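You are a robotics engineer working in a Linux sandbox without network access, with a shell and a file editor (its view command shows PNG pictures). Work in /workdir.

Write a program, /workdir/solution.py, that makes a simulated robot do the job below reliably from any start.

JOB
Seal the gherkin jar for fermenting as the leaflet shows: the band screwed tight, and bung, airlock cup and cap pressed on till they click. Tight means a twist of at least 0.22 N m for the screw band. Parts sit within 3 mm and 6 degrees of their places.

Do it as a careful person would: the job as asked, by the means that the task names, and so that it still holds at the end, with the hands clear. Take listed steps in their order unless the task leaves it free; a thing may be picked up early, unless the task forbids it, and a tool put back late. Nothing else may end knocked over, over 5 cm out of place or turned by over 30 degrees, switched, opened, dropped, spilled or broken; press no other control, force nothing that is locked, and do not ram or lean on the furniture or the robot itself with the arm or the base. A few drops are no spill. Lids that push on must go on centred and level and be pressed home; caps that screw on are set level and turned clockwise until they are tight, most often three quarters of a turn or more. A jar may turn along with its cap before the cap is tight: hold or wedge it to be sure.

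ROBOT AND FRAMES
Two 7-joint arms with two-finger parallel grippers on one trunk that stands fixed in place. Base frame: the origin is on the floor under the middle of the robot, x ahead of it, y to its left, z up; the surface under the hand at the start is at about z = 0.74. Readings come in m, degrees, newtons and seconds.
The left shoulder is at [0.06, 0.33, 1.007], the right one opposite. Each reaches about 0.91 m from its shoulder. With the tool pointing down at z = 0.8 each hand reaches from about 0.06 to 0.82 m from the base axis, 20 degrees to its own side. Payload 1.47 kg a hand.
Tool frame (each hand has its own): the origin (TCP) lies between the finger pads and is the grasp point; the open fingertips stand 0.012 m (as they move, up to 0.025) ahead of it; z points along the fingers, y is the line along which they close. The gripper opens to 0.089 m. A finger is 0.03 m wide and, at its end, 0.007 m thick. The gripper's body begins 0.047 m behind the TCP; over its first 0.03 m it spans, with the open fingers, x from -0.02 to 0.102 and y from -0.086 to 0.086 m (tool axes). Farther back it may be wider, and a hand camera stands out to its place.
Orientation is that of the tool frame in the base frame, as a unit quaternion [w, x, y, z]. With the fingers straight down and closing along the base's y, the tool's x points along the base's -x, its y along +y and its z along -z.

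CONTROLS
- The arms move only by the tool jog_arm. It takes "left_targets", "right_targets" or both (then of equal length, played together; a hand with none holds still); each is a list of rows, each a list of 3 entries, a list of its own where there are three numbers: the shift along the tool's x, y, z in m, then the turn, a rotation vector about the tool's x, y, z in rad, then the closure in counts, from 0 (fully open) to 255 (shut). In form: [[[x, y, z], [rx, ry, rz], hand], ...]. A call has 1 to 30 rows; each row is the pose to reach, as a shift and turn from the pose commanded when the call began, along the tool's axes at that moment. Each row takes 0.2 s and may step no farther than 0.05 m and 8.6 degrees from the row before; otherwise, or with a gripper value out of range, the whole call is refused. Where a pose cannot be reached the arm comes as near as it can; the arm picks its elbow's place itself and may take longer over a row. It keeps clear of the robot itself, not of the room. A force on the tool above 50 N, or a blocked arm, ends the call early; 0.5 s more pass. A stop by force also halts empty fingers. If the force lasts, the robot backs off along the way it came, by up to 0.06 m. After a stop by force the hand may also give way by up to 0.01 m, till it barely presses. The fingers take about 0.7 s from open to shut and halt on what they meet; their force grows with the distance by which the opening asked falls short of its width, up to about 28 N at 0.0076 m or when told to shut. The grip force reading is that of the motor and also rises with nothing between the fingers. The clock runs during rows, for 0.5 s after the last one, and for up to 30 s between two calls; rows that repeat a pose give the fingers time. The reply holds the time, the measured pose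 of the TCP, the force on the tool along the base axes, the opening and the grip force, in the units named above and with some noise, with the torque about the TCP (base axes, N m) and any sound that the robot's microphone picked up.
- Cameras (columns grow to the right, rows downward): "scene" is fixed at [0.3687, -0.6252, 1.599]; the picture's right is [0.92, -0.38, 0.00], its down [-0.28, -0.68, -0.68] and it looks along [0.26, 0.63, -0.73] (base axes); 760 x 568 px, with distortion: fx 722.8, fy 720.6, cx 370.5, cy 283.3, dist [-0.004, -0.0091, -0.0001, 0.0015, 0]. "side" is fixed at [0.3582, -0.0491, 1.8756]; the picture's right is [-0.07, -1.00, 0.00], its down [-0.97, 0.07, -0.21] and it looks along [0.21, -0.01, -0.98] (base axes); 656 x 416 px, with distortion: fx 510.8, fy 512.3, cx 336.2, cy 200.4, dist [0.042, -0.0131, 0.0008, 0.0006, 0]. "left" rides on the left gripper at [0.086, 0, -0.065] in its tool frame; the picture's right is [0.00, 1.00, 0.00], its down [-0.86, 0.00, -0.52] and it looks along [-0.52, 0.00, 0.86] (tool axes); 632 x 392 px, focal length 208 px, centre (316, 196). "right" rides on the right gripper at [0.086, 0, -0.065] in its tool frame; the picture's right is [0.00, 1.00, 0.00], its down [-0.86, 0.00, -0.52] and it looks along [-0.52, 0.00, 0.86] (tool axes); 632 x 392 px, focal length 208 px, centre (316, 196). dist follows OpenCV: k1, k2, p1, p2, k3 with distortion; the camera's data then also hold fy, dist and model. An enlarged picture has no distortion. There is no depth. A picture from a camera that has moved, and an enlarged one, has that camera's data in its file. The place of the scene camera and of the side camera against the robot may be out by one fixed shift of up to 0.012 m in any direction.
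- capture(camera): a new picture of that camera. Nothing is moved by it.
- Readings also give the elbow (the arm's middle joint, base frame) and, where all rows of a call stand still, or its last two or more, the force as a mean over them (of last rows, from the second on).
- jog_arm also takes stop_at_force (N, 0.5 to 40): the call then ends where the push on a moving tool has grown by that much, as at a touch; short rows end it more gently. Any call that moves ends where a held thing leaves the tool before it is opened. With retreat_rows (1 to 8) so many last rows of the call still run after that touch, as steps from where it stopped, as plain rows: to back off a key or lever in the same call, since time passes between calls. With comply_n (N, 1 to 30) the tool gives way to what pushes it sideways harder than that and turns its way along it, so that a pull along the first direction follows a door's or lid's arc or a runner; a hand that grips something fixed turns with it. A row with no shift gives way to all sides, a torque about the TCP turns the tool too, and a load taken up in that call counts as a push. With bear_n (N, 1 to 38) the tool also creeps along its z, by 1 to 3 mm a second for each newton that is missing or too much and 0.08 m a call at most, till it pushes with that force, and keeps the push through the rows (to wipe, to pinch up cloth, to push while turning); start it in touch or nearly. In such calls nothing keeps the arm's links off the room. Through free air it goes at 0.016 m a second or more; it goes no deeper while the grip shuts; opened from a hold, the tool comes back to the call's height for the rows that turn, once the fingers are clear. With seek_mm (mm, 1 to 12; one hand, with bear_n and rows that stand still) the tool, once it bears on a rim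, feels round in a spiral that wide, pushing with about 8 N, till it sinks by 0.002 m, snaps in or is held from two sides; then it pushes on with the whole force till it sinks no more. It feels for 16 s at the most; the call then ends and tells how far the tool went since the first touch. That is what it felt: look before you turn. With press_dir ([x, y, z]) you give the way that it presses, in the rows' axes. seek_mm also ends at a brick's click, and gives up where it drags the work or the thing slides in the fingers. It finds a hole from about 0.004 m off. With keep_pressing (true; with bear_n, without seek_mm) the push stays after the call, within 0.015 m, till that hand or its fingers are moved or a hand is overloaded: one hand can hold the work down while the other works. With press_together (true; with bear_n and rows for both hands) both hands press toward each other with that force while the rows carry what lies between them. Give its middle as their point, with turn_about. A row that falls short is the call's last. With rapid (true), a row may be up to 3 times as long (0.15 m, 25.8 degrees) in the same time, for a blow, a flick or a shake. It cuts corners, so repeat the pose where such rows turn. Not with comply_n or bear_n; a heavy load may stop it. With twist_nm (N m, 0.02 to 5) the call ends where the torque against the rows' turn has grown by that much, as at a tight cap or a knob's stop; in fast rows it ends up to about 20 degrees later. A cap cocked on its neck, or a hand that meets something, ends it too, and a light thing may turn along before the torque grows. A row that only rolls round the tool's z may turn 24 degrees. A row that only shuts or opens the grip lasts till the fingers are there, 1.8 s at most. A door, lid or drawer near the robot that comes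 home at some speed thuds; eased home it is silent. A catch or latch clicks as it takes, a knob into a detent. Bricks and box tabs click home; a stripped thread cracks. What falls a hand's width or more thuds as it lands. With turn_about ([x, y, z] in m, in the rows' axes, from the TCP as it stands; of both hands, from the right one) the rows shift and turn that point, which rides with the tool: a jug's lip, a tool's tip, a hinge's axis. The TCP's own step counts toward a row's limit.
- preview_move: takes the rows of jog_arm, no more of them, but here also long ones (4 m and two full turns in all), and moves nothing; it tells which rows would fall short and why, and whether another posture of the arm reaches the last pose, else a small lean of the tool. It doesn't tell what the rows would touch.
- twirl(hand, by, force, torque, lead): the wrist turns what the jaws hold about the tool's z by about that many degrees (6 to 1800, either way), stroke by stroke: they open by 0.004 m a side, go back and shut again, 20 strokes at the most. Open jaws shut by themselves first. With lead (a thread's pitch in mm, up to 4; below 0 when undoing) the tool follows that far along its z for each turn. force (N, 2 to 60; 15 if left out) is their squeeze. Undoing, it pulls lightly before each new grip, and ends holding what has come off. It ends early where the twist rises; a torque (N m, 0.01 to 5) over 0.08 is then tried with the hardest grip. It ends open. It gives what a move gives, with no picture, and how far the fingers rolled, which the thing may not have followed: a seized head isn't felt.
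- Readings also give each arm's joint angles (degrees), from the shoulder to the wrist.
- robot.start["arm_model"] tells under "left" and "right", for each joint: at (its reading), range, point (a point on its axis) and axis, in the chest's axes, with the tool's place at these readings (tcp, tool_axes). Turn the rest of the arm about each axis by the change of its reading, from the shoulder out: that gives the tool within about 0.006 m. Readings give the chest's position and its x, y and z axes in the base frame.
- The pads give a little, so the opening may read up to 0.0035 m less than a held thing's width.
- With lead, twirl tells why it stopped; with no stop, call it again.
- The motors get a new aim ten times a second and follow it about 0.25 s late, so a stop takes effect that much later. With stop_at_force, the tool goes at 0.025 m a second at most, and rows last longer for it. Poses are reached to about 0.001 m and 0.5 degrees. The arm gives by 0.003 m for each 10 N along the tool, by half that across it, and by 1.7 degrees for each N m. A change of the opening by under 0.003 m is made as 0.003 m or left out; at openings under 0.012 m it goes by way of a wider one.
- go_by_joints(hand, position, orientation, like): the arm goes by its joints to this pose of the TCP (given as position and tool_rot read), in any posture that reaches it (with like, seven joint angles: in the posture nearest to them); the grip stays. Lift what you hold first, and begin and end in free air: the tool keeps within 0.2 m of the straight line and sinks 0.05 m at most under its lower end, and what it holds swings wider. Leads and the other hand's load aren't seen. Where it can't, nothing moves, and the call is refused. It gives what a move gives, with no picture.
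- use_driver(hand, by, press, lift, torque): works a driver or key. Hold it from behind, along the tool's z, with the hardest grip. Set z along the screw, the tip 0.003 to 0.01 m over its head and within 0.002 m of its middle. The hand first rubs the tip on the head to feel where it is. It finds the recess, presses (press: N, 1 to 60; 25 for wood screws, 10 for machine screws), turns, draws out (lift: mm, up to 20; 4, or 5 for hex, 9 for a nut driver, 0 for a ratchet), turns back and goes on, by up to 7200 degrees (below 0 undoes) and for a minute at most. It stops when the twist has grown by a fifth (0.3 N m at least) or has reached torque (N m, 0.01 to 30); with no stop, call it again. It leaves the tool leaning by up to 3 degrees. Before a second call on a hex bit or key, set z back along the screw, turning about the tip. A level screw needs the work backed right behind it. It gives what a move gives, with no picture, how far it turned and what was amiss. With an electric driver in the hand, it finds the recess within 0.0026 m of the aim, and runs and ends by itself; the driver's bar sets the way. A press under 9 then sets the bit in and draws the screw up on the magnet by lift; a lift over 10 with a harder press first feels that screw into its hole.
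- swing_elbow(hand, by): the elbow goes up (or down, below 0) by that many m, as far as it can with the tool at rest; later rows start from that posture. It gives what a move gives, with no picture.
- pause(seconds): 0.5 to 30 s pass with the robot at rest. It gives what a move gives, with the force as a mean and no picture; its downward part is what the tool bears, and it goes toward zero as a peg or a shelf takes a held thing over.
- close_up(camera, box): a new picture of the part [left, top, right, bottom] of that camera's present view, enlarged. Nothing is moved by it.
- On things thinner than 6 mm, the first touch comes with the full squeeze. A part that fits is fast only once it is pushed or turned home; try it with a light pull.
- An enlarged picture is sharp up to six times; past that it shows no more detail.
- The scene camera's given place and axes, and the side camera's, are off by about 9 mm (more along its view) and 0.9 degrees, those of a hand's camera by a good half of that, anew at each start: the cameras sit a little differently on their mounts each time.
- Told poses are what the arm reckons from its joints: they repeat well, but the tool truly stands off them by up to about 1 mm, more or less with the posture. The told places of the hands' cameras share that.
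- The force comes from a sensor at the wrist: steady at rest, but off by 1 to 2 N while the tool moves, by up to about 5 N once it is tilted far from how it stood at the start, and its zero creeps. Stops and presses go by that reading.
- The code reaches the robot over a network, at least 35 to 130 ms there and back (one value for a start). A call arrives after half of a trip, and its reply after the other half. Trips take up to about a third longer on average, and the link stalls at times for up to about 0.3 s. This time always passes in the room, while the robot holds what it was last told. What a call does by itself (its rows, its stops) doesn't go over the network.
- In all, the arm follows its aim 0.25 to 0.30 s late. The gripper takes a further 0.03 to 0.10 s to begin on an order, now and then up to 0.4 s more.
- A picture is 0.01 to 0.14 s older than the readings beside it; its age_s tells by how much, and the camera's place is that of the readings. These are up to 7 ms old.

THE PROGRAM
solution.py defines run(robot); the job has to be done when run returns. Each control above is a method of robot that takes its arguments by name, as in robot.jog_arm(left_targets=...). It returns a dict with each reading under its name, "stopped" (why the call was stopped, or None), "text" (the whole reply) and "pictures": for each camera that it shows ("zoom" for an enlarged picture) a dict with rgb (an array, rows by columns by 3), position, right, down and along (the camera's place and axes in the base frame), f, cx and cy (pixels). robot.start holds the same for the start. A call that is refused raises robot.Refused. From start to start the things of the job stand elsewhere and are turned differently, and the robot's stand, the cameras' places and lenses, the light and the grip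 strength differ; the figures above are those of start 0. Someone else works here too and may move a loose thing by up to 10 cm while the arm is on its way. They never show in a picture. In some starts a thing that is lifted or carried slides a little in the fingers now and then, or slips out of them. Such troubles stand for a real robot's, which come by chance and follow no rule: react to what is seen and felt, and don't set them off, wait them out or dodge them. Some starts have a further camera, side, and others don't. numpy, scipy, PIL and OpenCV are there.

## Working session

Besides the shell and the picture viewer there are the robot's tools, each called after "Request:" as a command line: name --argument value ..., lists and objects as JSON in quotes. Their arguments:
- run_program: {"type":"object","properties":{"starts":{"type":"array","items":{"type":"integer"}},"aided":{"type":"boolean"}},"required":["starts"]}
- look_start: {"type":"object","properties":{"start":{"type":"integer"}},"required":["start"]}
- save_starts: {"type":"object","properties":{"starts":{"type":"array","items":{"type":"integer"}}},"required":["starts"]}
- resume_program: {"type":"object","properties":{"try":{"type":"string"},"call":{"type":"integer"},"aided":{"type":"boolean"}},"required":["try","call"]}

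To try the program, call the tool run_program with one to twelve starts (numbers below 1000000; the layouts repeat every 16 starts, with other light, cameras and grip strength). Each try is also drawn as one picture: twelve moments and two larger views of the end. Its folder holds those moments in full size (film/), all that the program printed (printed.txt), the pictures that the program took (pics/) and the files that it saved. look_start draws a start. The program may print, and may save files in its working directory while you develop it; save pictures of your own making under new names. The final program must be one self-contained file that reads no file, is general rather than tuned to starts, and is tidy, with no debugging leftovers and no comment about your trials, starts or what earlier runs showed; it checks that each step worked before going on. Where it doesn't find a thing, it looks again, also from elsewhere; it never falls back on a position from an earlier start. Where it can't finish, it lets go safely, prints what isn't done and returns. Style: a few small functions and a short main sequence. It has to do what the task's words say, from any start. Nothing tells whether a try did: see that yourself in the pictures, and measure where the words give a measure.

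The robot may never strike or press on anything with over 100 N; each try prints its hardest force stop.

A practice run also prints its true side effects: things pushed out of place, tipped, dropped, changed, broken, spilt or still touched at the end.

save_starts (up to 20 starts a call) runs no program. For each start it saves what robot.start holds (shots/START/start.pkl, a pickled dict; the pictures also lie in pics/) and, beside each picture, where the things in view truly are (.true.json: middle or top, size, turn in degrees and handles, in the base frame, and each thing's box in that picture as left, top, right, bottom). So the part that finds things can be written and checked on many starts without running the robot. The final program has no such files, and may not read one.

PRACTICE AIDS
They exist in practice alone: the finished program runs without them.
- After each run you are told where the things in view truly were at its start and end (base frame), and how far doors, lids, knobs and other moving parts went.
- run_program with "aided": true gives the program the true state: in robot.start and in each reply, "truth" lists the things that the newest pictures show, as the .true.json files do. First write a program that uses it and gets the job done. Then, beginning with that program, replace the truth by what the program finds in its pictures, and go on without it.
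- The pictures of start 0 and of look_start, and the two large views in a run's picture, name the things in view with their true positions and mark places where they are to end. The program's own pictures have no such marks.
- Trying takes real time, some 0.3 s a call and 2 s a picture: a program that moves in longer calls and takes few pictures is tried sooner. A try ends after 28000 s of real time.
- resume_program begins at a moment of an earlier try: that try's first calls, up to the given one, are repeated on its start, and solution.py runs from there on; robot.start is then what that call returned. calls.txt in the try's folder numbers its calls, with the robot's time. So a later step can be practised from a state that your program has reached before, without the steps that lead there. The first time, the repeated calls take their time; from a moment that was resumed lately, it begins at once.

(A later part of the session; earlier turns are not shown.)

View /workdir/pics/m.png

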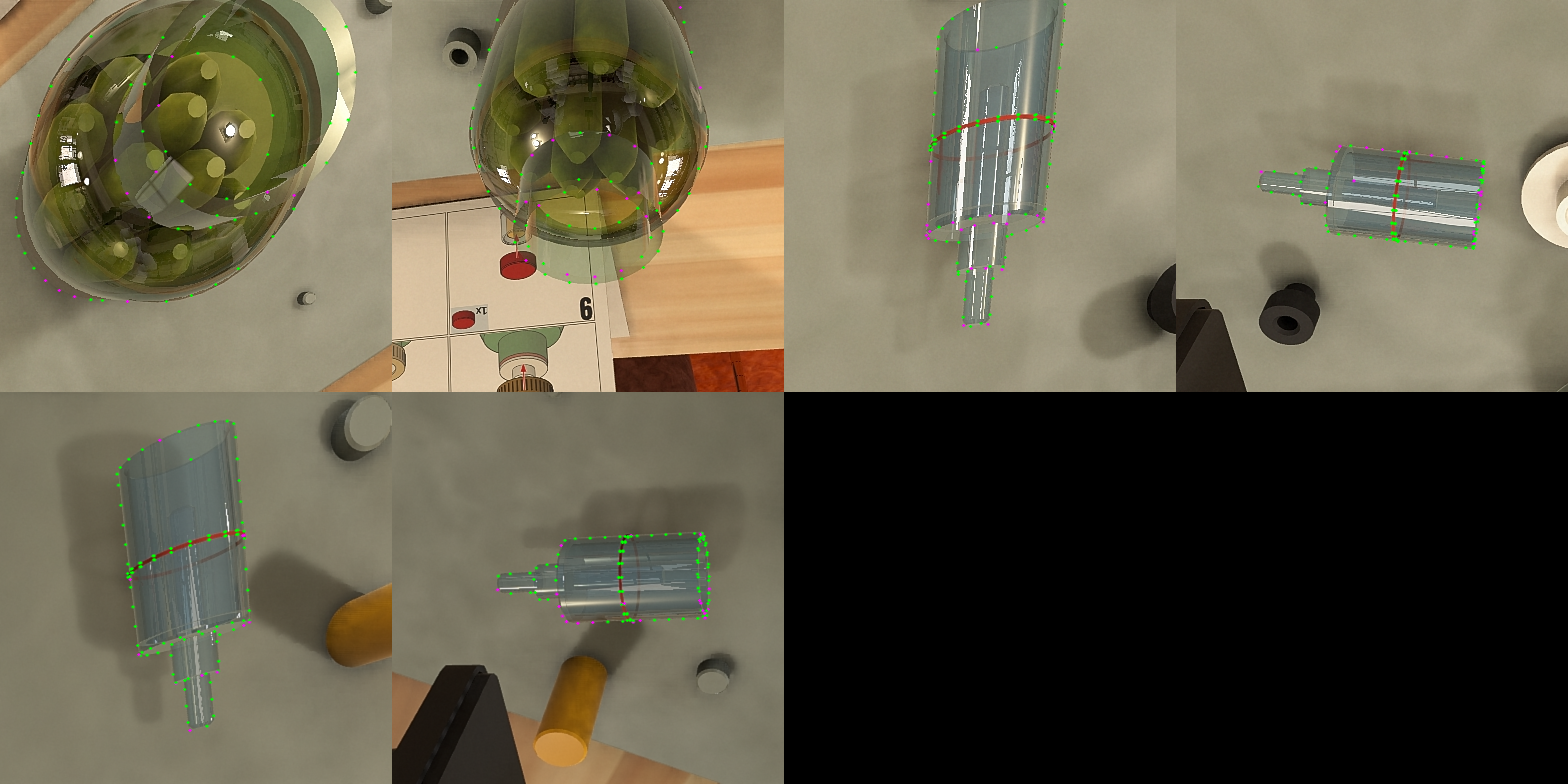

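```bash
cd /workdir && ls -la . src dev && cat src/a_base.py
```

```text
.:
total 44
drwxr-xr-x  8 agent agent 4096 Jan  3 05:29 .
drwxr-xr-x 22 root  root  4096 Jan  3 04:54 ..
drwxr-xr-x  2 agent agent 4096 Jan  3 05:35 dev
drwxr-xr-x  2 agent agent 4096 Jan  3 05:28 pics
drwxr-xr-x 16 agent agent 4096 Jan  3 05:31 runs
drwxr-xr-x 18 agent agent 4096 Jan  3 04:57 shots
-rw-r--r--  1 agent agent 6598 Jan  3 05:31 solution.py
drwxr-xr-x  2 agent agent 4096 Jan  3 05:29 src
drwxr-xr-x  3 agent agent 4096 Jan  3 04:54 start0
-rw-r--r--  1 agent agent  996 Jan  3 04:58 t1.py

dev:
total 17644
drwxr-xr-x 2 agent agent     4096 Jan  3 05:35 .
drwxr-xr-x 8 agent agent     4096 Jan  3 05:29 ..
-rw-r--r-- 1 agent agent     5540 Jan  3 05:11 base0.py
-rw-r--r-- 1 agent agent      665 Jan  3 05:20 cal.pkl
-rw-r--r-- 1 agent agent     3527 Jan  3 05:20 cal.py
-rw-r--r-- 1 agent agent      537 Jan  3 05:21 cal2.pkl
-rw-r--r-- 1 agent agent     2400 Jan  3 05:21 cal2.py
-rw-r--r-- 1 agent agent     1186 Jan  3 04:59 e1.py
-rw-r--r-- 1 agent agent     1591 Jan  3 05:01 e2.py
-rw-r--r-- 1 agent agent     1879 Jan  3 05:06 e3.py
-rw-r--r-- 1 agent agent     1269 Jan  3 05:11 e4.py
-rw-r--r-- 1 agent agent     1084 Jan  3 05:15 e5.py
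-rw-r--r-- 1 agent agent      772 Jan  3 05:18 e6.py
-rw-r--r-- 1 agent agent     1714 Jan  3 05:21 e7.py
-rw-r--r-- 1 agent agent     1058 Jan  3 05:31 e8.py
-rw-r--r-- 1 agent agent     2166 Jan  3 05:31 f1.pkl
-rw-r--r-- 1 agent agent     2035 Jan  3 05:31 f1.py
-rw-r--r-- 1 agent agent 17973161 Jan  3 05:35 f2.pkl
-rw-r--r-- 1 agent agent     4817 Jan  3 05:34 f2.py
-rw-r--r-- 1 agent agent     1046 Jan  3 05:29 lib.py
-rw-r--r-- 1 agent agent      742 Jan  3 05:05 mont.py
-rw-r--r-- 1 agent agent     1840 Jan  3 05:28 prof.py

src:
total 24
drwxr-xr-x 2 agent agent  4096 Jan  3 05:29 .
drwxr-xr-x 8 agent agent  4096 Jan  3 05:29 ..
-rw-r--r-- 1 agent agent  3275 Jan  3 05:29 a_base.py
-rw-r--r-- 1 agent agent 10461 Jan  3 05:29 b_vision.py
"""Seal the gherkin jar: weight, seal, lid, band, bung, airlock cup, bell and cap, in that order.

Lengths are in metres unless a table says mm. A pose is a 4 x 4 matrix. Every part is round: its
frame has the origin in the middle of its underside and z along its axis, upward once fitted.
"""
from dataclasses import dataclass
from functools import cached_property, lru_cache
from itertools import product

import cv2
import numpy as np
from scipy import ndimage
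from scipy.spatial import cKDTree
from scipy.spatial.transform import Rotation

MM = 0.001
DEG = np.pi / 180
X, Y, Z = np.eye(3)
TABLE, BOARD = 0.740, 0.754

# Half cross-sections: (radius, height) in mm, counter-clockwise round the material.
PROFILES = {
    "jar": [(0, 0), (46, 0), (49, 4), (49, 95), (42, 115), (26, 125), (26, 150), (22, 150), (22, 124), (0, 124)],
    "weight": [(0, 0), (18, 0), (19.5, 1.5), (19.5, 10), (18.5, 11), (7, 11), (7, 22), (6, 23), (0, 23)],
    "seal": [(17.5, 0), (20.3, 0), (21.3, 1), (21.3, 6), (26, 6), (26, 10), (18.5, 10), (17.5, 9)],
    "lid": [(12, 0), (16.8, 0), (16.8, 6), (26, 6), (26, 9), (12, 9), (12, 20), (8.5, 20), (7.5, 19), (7.5, 6), (12, 6)],
    "band": [(27, 0), (30, 0), (30, 18), (19.5, 18), (19.5, 14), (27, 14)],
    "bung": [(4.2, 0), (7.1, 0), (7.1, 10), (11.5, 10), (11.5, 20), (5.2, 20), (4.2, 19)],
    "cup": [(0, 0), (4, 0), (4, 16), (7, 16), (7, 28), (17, 28), (17, 52.6), (17.3, 52.6), (17.3, 53.4), (17, 53.4), (17, 82), (15, 82), (15, 31), (0, 31)],
    "bell": [(8.5, 0), (11, 0), (11, 45), (10, 46), (0, 46), (0, 43), (8.5, 43)],
    "cap": [(17.5, 0), (20, 0), (20, 13), (19, 14), (0, 14), (0, 11), (17.5, 11)],
}


# ---------------------------------------------------------------- geometry

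def norm(v):
    return np.linalg.norm(v, axis=-1)


def unit(v):
    return np.asarray(v) / (norm(v)[..., None] + 1e-12)


def angle(a, b):
    return np.arccos(np.clip(a @ b, -1, 1))


def shift(v):
    pose = np.eye(4)
    pose[:3, 3] = v
    return pose


def turn(vector, about=(0, 0, 0)):
    pose = np.eye(4)
    pose[:3, :3] = cv2.Rodrigues(np.asarray(vector, float))[0]
    pose[:3, 3] = about - pose[:3, :3] @ about
    return pose


def turn_vector(pose):
    return Rotation.from_matrix(pose[:3, :3]).as_rotvec()


def swing(a, b):
    """The shortest turn that takes direction a to direction b."""
    across = np.cross(a, b)
    return angle(a, b) * (unit(across) if norm(across) > 1e-9 else X)


def inverse(pose):
    return np.linalg.inv(pose)


def apply(pose, points):
    return np.asarray(points) @ pose[:3, :3].T + pose[:3, 3]


def origin(pose):
    return pose[..., :3, 3]


def axis(pose):
    return pose[..., :3, 2]


def lattice(xs, ys, zs):
    return np.stack(np.meshgrid(xs, ys, zs, indexing="ij"), -1).reshape(-1, 3)


def span(reach, step):
    return np.arange(-round(reach / step), round(reach / step) + 1) * step


def size(name):
    """Radius and height of a part."""
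    return np.max(PROFILES[name], 0) * MM


def middle(name, pose):
    return apply(pose, Z * size(name)[1] / 2)


def fingertip(gap):
    """How far the fingertips stand ahead of the TCP at this opening."""
    return np.interp(gap / MM, [0, 8, 17, 37, 47, 58, 72, 81, 89], [24.8, 25.2, 25.4, 24.5, 23.4, 21.6, 18.3, 15.4, 12]) * MM
```

```bash
cd /workdir && cat src/b_vision.py
```

```text
# ---------------------------------------------------------------- fitting outlines to pictures

CAMERA_MOUNT = shift([0.086, 0, -0.065]) @ turn(-31.12 * DEG * Y) @ turn(90 * DEG * Z)
FOCAL, FRAME = 207.7, np.array([632, 392])
DIRECTIONS = 12


class View:
    """A hand camera's picture, with the poses of that camera and its hand."""

    def __init__(self, picture, hand, mount, gap):
        self.rgb = picture["rgb"].astype(np.float32)
        self.f, self.centre = picture["f"], np.array([picture["cx"], picture["cy"]])
        self.hand, self.pose, self.gap = hand, hand @ mount, gap

    def project(self, points):
        v = (points - origin(self.pose)) @ self.pose[:3, :3]
        return v[..., :2] / np.maximum(v[..., 2:], 0.005) * self.f + self.centre

    def scale(self, point):
        """Pixels per metre at that point."""
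        return self.f / max((point - origin(self.pose)) @ axis(self.pose), 0.02)

    def shows(self, points):
        """Which points lie in the picture and not behind the hand."""
        uv = self.project(points)
        seen = np.all((uv > 2) & (uv < FRAME - 3), -1)
        eye, local = apply(inverse(self.hand), origin(self.pose)), apply(inverse(self.hand), points)
        for low, high in hand_boxes(self.gap)[:7]:
            a, b = (low - eye) / (local - eye + 1e-12), (high - eye) / (local - eye + 1e-12)
            enter, leave = np.minimum(a, b).max(-1), np.maximum(a, b).min(-1)
            seen &= (enter > leave) | (enter > 1) | (leave < 0)
        return seen

    @cached_property
    def edges(self):
        """Edge points to a fraction of a pixel, their normals' angles and their strengths (0 to 1)."""
        gx, gy = (ndimage.gaussian_filter(self.rgb, (1.1, 1.1, 0), order) for order in ((0, 1, 0), (1, 0, 0)))
        a, b = (gx * gx - gy * gy).sum(2), 2 * (gx * gy).sum(2)
        power = np.sqrt(np.hypot(a, b))
        floor = max(1.5, 2.5 * np.percentile(power, 35))
        v, u = np.nonzero(power > floor)
        normal, here = np.arctan2(b[v, u], a[v, u]) / 2, power[v, u]
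        du, dv = np.cos(normal), np.sin(normal)
        before, after = (ndimage.map_coordinates(power, [v + k * dv, u + k * du], order=1) for k in (-1, 1))
        ridge = (here > before) & (here > after)
        step = 0.5 * (before - after) / np.minimum(before - 2 * here + after, -1e-6)
        return np.c_[u + step * du, v + step * dv][ridge], normal[ridge], np.minimum(here[ridge] / (2.5 * floor), 1)

    @cached_property
    def edge_tree(self):
        uv, normal, strength = self.edges
        return cKDTree(edge_keys(uv, normal, strength))

    def edge_maps(self, blur):
        """For each direction, a map that is near 1 within about `blur` pixels of such an edge."""
        uv, normal, strength = self.edges
        u, v = np.clip(np.rint(uv), 0, FRAME - 1).astype(int).T
        maps = np.zeros((DIRECTIONS, *FRAME[::-1]), np.float32)
        for k, (least, worth) in product(range(DIRECTIONS), ((0.55, 0.6), (0.99, 1))):
            chosen = (np.cos(2 * (normal - k * np.pi / DIRECTIONS)) > 0.82) & (strength > least)
            empty = np.ones(FRAME[::-1], np.uint8)
            empty[v[chosen], u[chosen]] = 0
            distance = cv2.distanceTransform(empty, cv2.DIST_L2, 3)
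            maps[k] = np.maximum(maps[k], worth / (1 + (np.minimum(distance, 99) / blur) ** 2))
        return maps


def edge_keys(uv, normal, strength):
    return np.c_[uv, 4 * np.cos(2 * normal), 4 * np.sin(2 * normal), 3 * (1 - strength)]


def hand_boxes(gap):
    """The hand as boxes (low and high corner) in the tool frame: fingers, ribs, links, body, camera."""
    g, t = gap / 2 / MM, fingertip(gap) / MM
    side = np.array([[(-16, g, t - 39), (16, g + 7.2, t)],
                     [(-8, g + 7, t - 50), (8, g + 13, t - 8.5)],
                     [(-12, g + 3, -85), (12, 47 + 0.9 * g, t - 56)]])
    mirrored = np.sort(side * [1, -1, 1], 1)
    rest = [[(-24, -50, -85), (26, 50, -46)], [(-40, -52, -165), (40, 52, -85)],
            [(-60, -19, -128), (-30, 19, -84)], [(70, -14, -102), (108, 14, -62)], [(40, -6, -140), (80, 6, -95)]]
    return np.concatenate([np.stack([side, mirrored], 1).reshape(-1, 2, 3), rest]) * MM


@lru_cache(None)
def material(name):
    """The inside of a part's half cross-section, in cells of a quarter mm."""
    cells = np.zeros((604, 204), np.uint8)
    cv2.fillPoly(cells, [np.rint(np.array(PROFILES[name]) * 4).astype(np.int32) + [0, 1]], 1)
    return cv2.erode(cells, np.ones((3, 3))) > 0


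def outline(name, eye, spacing):
    """Points and tangents of the rims and contours of a part that show from `eye` (part frame)."""
    corners = np.array(PROFILES[name]) * MM
    sides = np.roll(corners, -1, 0) - corners
    normals = unit(sides)[:, ::-1] * [1, -1]
    far, bearing = np.hypot(*eye[:2]), np.arctan2(eye[1], eye[0])
    points, tangents = [], []
    for (r, z), side, normal, previous in zip(corners, sides, normals, np.roll(normals, 1, 0)):
        a = np.linspace(0, 2 * np.pi, int(2 * np.pi * r / spacing), endpoint=False)
        sight = np.c_[far * np.cos(a - bearing) - r, np.full(len(a), eye[2] - z)]
        front, back = sight @ normal > 0, sight @ previous > 0
        a = a[front != back if normal @ previous > 0.74 else front | back]
        points.append(np.c_[r * np.cos(a), r * np.sin(a), np.full(len(a), z)])
        tangents.append(np.c_[-np.sin(a), np.cos(a), 0 * a])
        grazing = (normal[0] * r - normal[1] * (eye[2] - z)) / (normal[0] * far + 1e-12)
        if abs(grazing) < 1 and normal[0] > 0:
            count = int(norm(side) * np.sqrt(1 - grazing ** 2) * far / norm(eye - Z * z) / spacing)
            steps = (np.arange(count)[:, None] + 0.5) / max(count, 1)
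            for a in bearing + np.arccos(grazing) * np.array([-1, 1]):
                plane = np.array([[np.cos(a), np.sin(a), 0], Z])
                points.append(((r, z) + steps * side) @ plane)
                tangents.append(np.tile(unit(side) @ plane, (count, 1)))
    points, tangents = np.concatenate(points), np.concatenate(tangents)
    lengths = np.geomspace(0.8 * MM, np.hypot(*size(name) * [2, 1]), 60)
    rays = (points[:, None] + unit(eye - points)[:, None] * lengths[:, None]) * 4 / MM
    rows, columns = np.clip(rays[..., 2] + 1.5, 0, 603), np.minimum(norm(rays[..., :2]) + 0.5, 203)
    seen = ~material(name)[rows.astype(int), columns.astype(int)].any(1)
    return points[seen], tangents[seen]


def part_model(name, coarse=1):
    """A function that gives the part's edges that a view shows when the part has a certain pose."""
    def model(view, pose):
        spacing = coarse * np.hypot(*size(name)) / 16
        points, tangents = outline(name, apply(inverse(pose), origin(view.pose)), spacing)
        points, tangents = apply(pose, points), tangents @ pose[:3, :3].T
        seen = view.shows(points)
        return points[seen], tangents[seen]
    return model


def drawn(view, points, tangents):
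    """Where edge points fall in a view, and the angles of their normals there."""
    uv = view.project(points)
    along = view.project(points + 1e-5 * tangents) - uv
    return uv, np.arctan2(along[:, 0], -along[:, 1])


def match(view, points, tangents):
    """For each point the normal, the offset along it to the nearest like edge, and how unlike that is."""
    uv, normal = drawn(view, points, tangents)
    distance, nearest = view.edge_tree.query(edge_keys(uv, normal, np.ones(len(uv))))
    normal = np.c_[np.cos(normal), np.sin(normal)]
    offset = ((view.edges[0][nearest] - uv) * normal).sum(1)
    return normal, offset, np.sqrt(np.maximum(distance ** 2 - offset ** 2, 0))


@dataclass
class Fit:
    pose: np.ndarray
    score: float  # edge points found, less a share of those looked for
    share: float  # of the edge points looked for, the share found


def refine(model, views, pose, free=np.eye(6), widths=(3, 2, 1.5, 1, 1, 0.7, 0.7)):
    """Pull a model onto the views' edges. `free` spans the allowed shifts and turns (base axes)."""
    for width in widths:
        normal_matrix, pull, found, count = np.diag([1e6] * 3 + [1e3] * 3), np.zeros(6), 0, 0
        for view in views:
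            points, tangents = model(view, pose)
            normal, offset, unlike = match(view, points, tangents)
            uv = view.project(points)
            slope = np.stack([((view.project(points + 1e-5 * e) - uv) * normal).sum(1) for e in (X, Y, Z)], 1) / 1e-5
            slope = np.c_[slope, np.cross(points - origin(pose), slope)]
            like = 1 / (1 + (unlike / (1.5 + width)) ** 4)
            weight = like / (1 + (offset / width) ** 2) ** 1.5
            normal_matrix += slope.T * weight @ slope
            pull += slope.T @ (weight * offset)
            found, count = found + (like / (1 + (offset / 1.3) ** 4)).sum(), count + len(points)
        step = free.T @ np.linalg.solve(free @ normal_matrix @ free.T, free @ pull)
        pose = shift(step[:3]) @ turn(step[3:], origin(pose)) @ pose
    return Fit(pose, found - 0.4 * count, found / max(count, 20))


def scan(model, views, poses, shifts, blur, keep):
    """Try each pose at each shift against the views' edges; the `keep` best poses, shifted."""
    maps = [view.edge_maps(max(blur * view.scale(origin(poses[0])), 1.5)).ravel() for view in views]
    results = []
    for pose in poses:
        total = np.zeros(len(shifts))
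        for view, edge_map in zip(views, maps):
            points, tangents = model(view, pose)
            if len(points):
                uv, normal = drawn(view, points, tangents)
                slope = np.stack([view.project(points + MM * e) - uv for e in (X, Y, Z)]).astype(np.float32) / MM
                u, v = (np.clip(uv[:, k].astype(np.float32) + 0.5 + shifts.astype(np.float32) @ slope[..., k], 0, FRAME[k] - 1)
                        .astype(np.int32) for k in (0, 1))
                layer = np.rint(normal / np.pi * DIRECTIONS).astype(np.int32) % DIRECTIONS
                total += edge_map[(layer * FRAME[1] + v) * FRAME[0] + u].sum(1) - 0.4 * len(points)
        results.append((total.max(), shift(shifts[total.argmax()]) @ pose))
    return [pose for _, pose in sorted(results, key=lambda result: -result[0])[:keep]]


def fit_part(name, views, poses, shifts, keep=3, free=np.eye(6), blur=1.2 * MM):
    starts = scan(part_model(name, 2), views, poses, shifts, blur, keep)
    return max((refine(part_model(name), views, pose, free) for pose in starts), key=lambda fit: fit.score)
```

```bash
cd /workdir && cat dev/base0.py && cat dev/cal.py && cat dev/lib.py dev/mont.py
```

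```text
import numpy as np, cv2, pickle, time
from scipy.spatial.transform import Rotation as Rot
np.set_printoptions(precision=4,suppress=True,linewidth=160)
UP=np.array([0,0,1.])
SH={'left':np.array([.06,.33,1.007]),'right':np.array([.06,-.33,1.007])}
def unit(v): v=np.asarray(v,float); return v/np.linalg.norm(v)
def rot(v): return Rot.from_rotvec(v).as_matrix()
def rvec(R): return Rot.from_matrix(R).as_rotvec()
def tool(yaw,pitch=0,roll=0):
    return rot([0,0,np.radians(yaw)])@np.diag([1.,-1,-1])@rot([0,np.radians(pitch),0])@rot([0,0,np.radians(roll)])
def split(R):
    c=np.cross(-UP,R[:,2]); n=np.linalg.norm(c)
    sw=c/n*np.arctan2(n,-R[2,2]) if n>1e-9 else np.zeros(3)
    x=rot(-sw)@R[:,0]
    return sw,np.arctan2(x[1],x[0])
LOG=[]
class Arm:
    def __init__(s,robot,side):
        s.robot=robot;s.side=side;s.read(robot.start if side+'_position' in robot.start else robot.pause(seconds=.5));s.cp,s.cR=s.p.copy(),s.R.copy();s.grip=0
    def read(s,r):
        s.r=r;q=r[s.side+'_tool_rot'];s.p=np.array(r[s.side+'_position']);s.R=Rot.from_quat([*q[1:],q[0]]).as_matrix()
        s.F=np.array(r[s.side+'_wrist_force']);s.T=np.array(r[s.side+'_ft_torque']);s.gap=r[s.side+'_finger_gap'];s.q=np.array(r[s.side+'_joint angles']);s.gf=r[s.side+'_gripper_force']
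    def jog(s,poses,**kw):
        rows=[[(s.cR.T@(p-s.cp)).tolist(),rvec(s.cR.T@R).tolist(),s.grip] for p,R in poses]
        r=s.robot.jog_arm(**{s.side+'_targets':rows},**kw);s.read(r)
        if 'out of reach' in r['text']: print('SHORT',s.side,poses[-1][0],r['text'].split('\n')[-1][-90:])
        if r['stopped'] or 'out of reach' in r['text'] or 'bear_n' in kw or 'comply_n' in kw: s.cp,s.cR=s.p.copy(),s.R.copy()
        else: s.cp,s.cR=poses[-1][0].copy(),poses[-1][1].copy()
        return r
    def yaw(s,p,R):
        sw,y=split(R);d=p-SH[s.side];az=np.arctan2(d[1],d[0])+(-.15 if s.side=='left' else .15)
        return sw,az+(y-az+np.pi)%(2*np.pi)-np.pi
    def move(s,p,R=None,step=.035,**kw):
        p=np.array(p,float);R=s.cR if R is None else R
        s0,y0=s.yaw(s.cp,s.cR);s1,y1=s.yaw(p,R);p0=s.cp
        n=int(max(1,np.ceil(np.linalg.norm(p-p0)/step),np.ceil((np.linalg.norm(s1-s0)+abs(y1-y0))/.14)))
        P=[(p0+(p-p0)*t,rot(s0+(s1-s0)*t)@tool(np.degrees(y0+(y1-y0)*t))) for t in np.arange(1,n+1)/n]
        for i in range(0,n,20):
            r=s.jog(P[i:i+20],**kw)
            if r['stopped']:
                if 'as was asked' not in r['stopped']: print('STOPPED',r['stopped'])
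                break
        return r
    def joints(s,p,R,like=None):
        q=Rot.from_matrix(R).as_quat();kw={} if like is None else dict(like=list(like))
        s.read(s.robot.go_by_joints(hand=s.side,position=list(map(float,p)),orientation=[q[3],*q[:3]],**kw));s.cp,s.cR=np.array(p,float),R
    def home(s):
        s.joints([.36,.33 if s.side=='left' else -.33,1.08],tool(0),[0,-25,0,125,0,80,0])
    def hand(s,c,n=1,**kw):
        s.grip=c;return s.jog([(s.cp,s.cR)]*n,**kw)
    def say(s,tag=''):
        print(tag,s.side,'p',s.p,'F',s.F,'T',s.T,'gap',s.gap,s.gf,'t',s.r['t'],[l.split('; the commanded')[0].replace('the force on the tool changed by as much as was asked','touch') for l in s.r['text'].split('\n') if not l.startswith(('left_','right_','chest','t:')) and 'joints allow' not in l])
    def snap(s,tag='',box=None,cam=None):
        cam=cam or s.side
        r=s.robot.capture(camera=cam) if box is None else s.robot.close_up(camera=cam,box=[float(b) for b in box])
        pic=list(r['pictures'].values())[0];LOG.append(dict(tag=tag,side=s.side,cam=cam,p=s.p,R=s.R,q=s.q,gap=s.gap,pic=pic,truth=r.get('truth'),r={k:v for k,v in s.r.items() if k!='pictures'}));return pic
    def zoom(s,P,k,tag=''):
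        v=s.R.T@(np.array(P)-s.p)-[.086,0,-.065];d=v@[-.5168,0,.8561]
        u,w=316+207.7*v[1]/d,196+207.7*(v@[-.8561,0,-.5168])/d
        u=np.clip(u,316/k,632-316/k);w=np.clip(w,196/k,392-196/k)
        return s.snap(tag,[u-316/k,w-196/k,u+316/k,w+196/k])
def proj(pic,P):
    v=np.asarray(P)-pic['position'];d=v@pic['along']
    return np.stack([pic['cx']+pic['f']*(v@pic['right'])/d,pic['cy']+pic['f']*(v@pic['down'])/d],-1)
def truth(r): return {t['name']:t for t in (r['truth']['things'] if isinstance(r['truth'],dict) else r['truth'])}
def run(robot):
    try: main(robot,Arm(robot,'left'),Arm(robot,'right'))
    finally: pickle.dump(LOG,open('log.pkl','wb'))
def tip(gap): return np.interp(gap,[0,.008,.019,.0367,.054,.072,.0888],[.0247,.0251,.0253,.0244,.0224,.0184,.0124])
def cnt(gap): return int(np.clip(round((.0898-gap)/.000355),0,255))
def where(robot,n):
    for c in ('side','scene','left','right'):
        T=truth(robot.capture(camera=c))
        if n in T: return {k:T[n][k] for k in ('name','centre','yaw','tilt','foot_top_z')}
def pick(A,xy,ztip,w,yaw,squeeze=.009):
    A.grip=cnt(w+.02);A.move([*xy,1.05],tool(yaw));A.move([*xy,.83]);A.move([*xy,ztip+tip(w)],step=.01);A.hand(cnt(w-squeeze),2);A.say('picked');A.move([*xy,.83],step=.01);A.move([*xy,1.05])
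def show(A,B,tag,dz=.022):
    sg=1 if A.side=='left' else -1
    A.move([.42,sg*.06,1.05],tool(0));B.move([.42,-sg*.08,.944],tool(sg*90,90));B.read(B.r)
    B.zoom(A.p-[0,0,dz],3.5,tag+'_side');A.zoom(A.p-[0,0,dz],2,tag+'_own')
    A.move([.42,sg*.06,1.1],tool(0,0)@rot([sg*-.0,0,0]));A.move(A.cp,rot([-sg*.9,0,0])@tool(0));B.move([.42,-sg*.09,1.0]);B.zoom(A.p+A.R[:,2]*dz,3,tag+'_below')
    A.move([.42,sg*.06,1.08],tool(0))
def watch(B,J,z):
    sg=1 if B.side=='left' else -1
    Rr=tool(-sg*65,90);B.move(np.array([*J,z])-Rr[:,2]*.13-[0,0,.07],Rr)
import sys;sys.path.insert(0,'dev')
from mont import *
from base0 import *
from scipy.optimize import least_squares
from scipy.ndimage import map_coordinates
def cam(pic,d):
    C=np.stack([pic['right'],pic['down'],pic['along']],1);u,_,v=np.linalg.svd(C);C=u@v
    return pic['position']+C@d[:3],C@rot(d[3:])
def pr(pic,d,P):
    o,C=cam(pic,d);v=(P-o)@C;return v[:,:2]/v[:,2:]*pic['f']+[pic['cx'],pic['cy']]
G0=np.array([1,15,7,16,15.3,12,7.5,0, 0,0,0,0])  # pad short, pad half, thick, plate half, corner x, rib y, rib x, pad y, tip corrections
def segs(G):
    a,w,t,W,cx,ry,rx,py=G[:8]
    return [((-11,py,-a),(9,py,-a),(0,-1,1),8),((-w,py,-30),(-w,py,-6),(-1,-1,0),8),((W,t,-11),(W,t,-5),(0,1,0),4),((cx,3,-.3),(cx,6,-.3),(1,0,1),4),((rx,ry,-30),(rx,ry,-19),(0,1,0),4)]
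def fpts(l,G,k):
    P=[];T=[];N=[]
    for s in (-1,1):
        for j,(a,b,n,m) in enumerate(segs(G)):
            if k<2 and j==4: continue
            a=np.array(a)/1e3;b=np.array(b)/1e3;S=[1,s,1]
            P+=list((np.linspace(a,b,m)+[0,l['gap']/2,tip(l['gap'])+G[8+k]/1e3])*S);T+=[unit(b-a)*S]*m;N+=[unit(n)*S]*m
    return np.array(P),np.array(T),np.array(N)
def local(l):
    p=dict(l['pic']);p.update(position=np.array([.086,0,-.065]),right=np.array([0,1.,0]),down=np.array([-.8561,0,-.5168]),along=np.array([-.5168,0,.8561]));return p
def search(l,d,G,k,reach):
    P,T,N=fpts(l,G,k);pic=local(l);uv=pr(pic,d,P);t=pr(pic,d,P+T*1e-4)-uv;n=t[:,::-1]*[1,-1];n/=np.linalg.norm(n,axis=1)[:,None]
    n*=np.sign(((pr(pic,d,P+N*1e-4)-uv)*n).sum(1))[:,None]
    g=cv2.GaussianBlur(pic['rgb'].astype(np.float32).mean(2),(0,0),1)
    s=np.arange(-reach,reach+.1,.5);X=uv[:,None]+s[None,:,None]*n[:,None]
    gr=np.gradient(map_coordinates(g,[X[...,1],X[...,0]],order=3,mode='nearest'),axis=1);i=np.clip(gr.argmax(1),1,len(s)-2);r=np.arange(len(i))
    a,b,c=gr[r,i-1],gr[r,i],gr[r,i+1];o=s[i]+.25*np.clip((a-c)/(a-2*b+c-1e-9),-2,2)
    return uv+o[:,None]*n,n,(b>4)*1.
H=[]
for run in ('008_start5','008_start14','008_start8','008_start9'):
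    for side in ('left','right'):
        L=[l for l in load(run) if l['side']==side];H.append(([l for l in L if l['tag']=='fing'],[l for l in L if l['tag']=='cal']))
def res(F,d,G,E): return np.concatenate([((pr(local(l),d,fpts(l,G,k)[0])-e)*n).sum(1)*w for k,(l,(e,n,w)) in enumerate(zip(F,E))])
if __name__=='__main__':
  D=[];G=G0*1.
  for F,_ in H:
    d=np.zeros(6)
    for reach in (50,30,15,8,5):
        E=[search(l,d,G,k,reach) for k,l in enumerate(F)]
        d=least_squares(lambda d:np.r_[res(F,d,G,E),d[3:]*reach*20],d,loss='soft_l1',f_scale=reach/10,x_scale=.01).x
    D.append(d)
  for it in range(2):
    EE=[[search(l,d,G,k,5) for k,l in enumerate(F)] for (F,_),d in zip(H,D)]
    def f(x):
        G=x[48:];return np.r_[np.concatenate([res(F,x[6*i:6*i+6]/1e3,G,E) for i,((F,_),E) in enumerate(zip(H,EE))]),(G[0]-1)*100,(G[3]-G[1]-1)*100,G[8:].sum()*100,(G-G0)*.1]
    r=least_squares(f,np.r_[np.ravel(D)*1e3,G],loss='soft_l1',f_scale=.5,max_nfev=15);D=r.x[:48].reshape(8,6)/1e3;G=r.x[48:];print(G,np.median(abs(r.fun)),r.fun.std())
  sift=cv2.SIFT_create(contrastThreshold=.01)
  for (F,C),d in zip(H,D):
    l=F[0];o,Cm=cam(l['pic'],np.zeros(6));o0,C0=cam(local(l),np.zeros(6))
    told=np.mean([np.r_[C0.T@(l['R'].T@(l['pic']['position']-l['p'])-o0),rvec(C0.T@l['R'].T@cam(l['pic'],np.zeros(6))[1])] for l in C],0)
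    print('fing',(d[:3]*1e3).round(2),np.degrees(d[3:]).round(2),'told',(told[:3]*1e3).round(2),np.degrees(told[3:]).round(2))
  pickle.dump((D,G),open('dev/cal.pkl','wb'))
import sys,glob,pickle,time;sys.path.insert(0,'/workdir/dev')
from mont import *
for f in sorted(glob.glob('/workdir/src/*.py')): exec(compile(open(f).read(),f,'exec'))
np.set_printoptions(precision=4,suppress=True,linewidth=170)
def overlay(view,model,pose):
    im=np.clip(view.rgb,0,255).astype(np.uint8);P,T=model(view,pose)
    if len(P):
      n,o,u=match(view,P,T)
      for q,oo,uu in zip(view.project(P),o,u): cv2.circle(im,tuple(int(v) for v in np.rint(q*16)),14,(0,255,0) if abs(oo)<1.3 and uu<2.2 else (255,0,255),-1,cv2.LINE_AA,4)
    return im
def camT(p):
    T=np.eye(4);u,_,v=np.linalg.svd(np.stack([p['right'],p['down'],p['along']],1));T[:3,:3]=u@v;T[:3,3]=p['position'];return T
def oldview(l,mount):
    H=np.eye(4);H[:3,:3]=camT(l['pic'])[:3,:3]@CAMERA_MOUNT[:3,:3].T;H[:3,3]=l['p'];return View(l['pic'],H,mount,l['gap'])
NAMES={'gherkin jar':'jar','pickle weight':'weight','rubber jar seal':'seal','holed jar lid':'lid','screw band':'band','rubber bung':'bung','airlock cup':'cup','airlock bell':'bell','airlock cap':'cap'}
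import pickle,numpy as np,cv2
def load(run): return pickle.load(open(f'/workdir/runs/{run}/log.pkl','rb'))
def mont(ims,name,cols=4,w=None,labels=None):
    h=max(i.shape[0] for i in ims);W=max(i.shape[1] for i in ims)
    k=1 if w is None else w/W
    h=int(round(h*k));W=int(round(W*k));rows=(len(ims)+cols-1)//cols
    out=np.zeros((rows*h,cols*W,3),np.uint8)
    for n,i in enumerate(ims):
        i=cv2.resize(i,(min(W,int(round(i.shape[1]*k))),min(h,int(round(i.shape[0]*k)))),interpolation=cv2.INTER_AREA).copy()
        if labels: cv2.putText(i,str(labels[n]),(2,12),0,.42,(255,255,0),1,cv2.LINE_AA)
        out[n//cols*h:n//cols*h+i.shape[0],n%cols*W:n%cols*W+i.shape[1]]=i
    cv2.imwrite(f'/workdir/pics/{name}.png',out[...,::-1])
```

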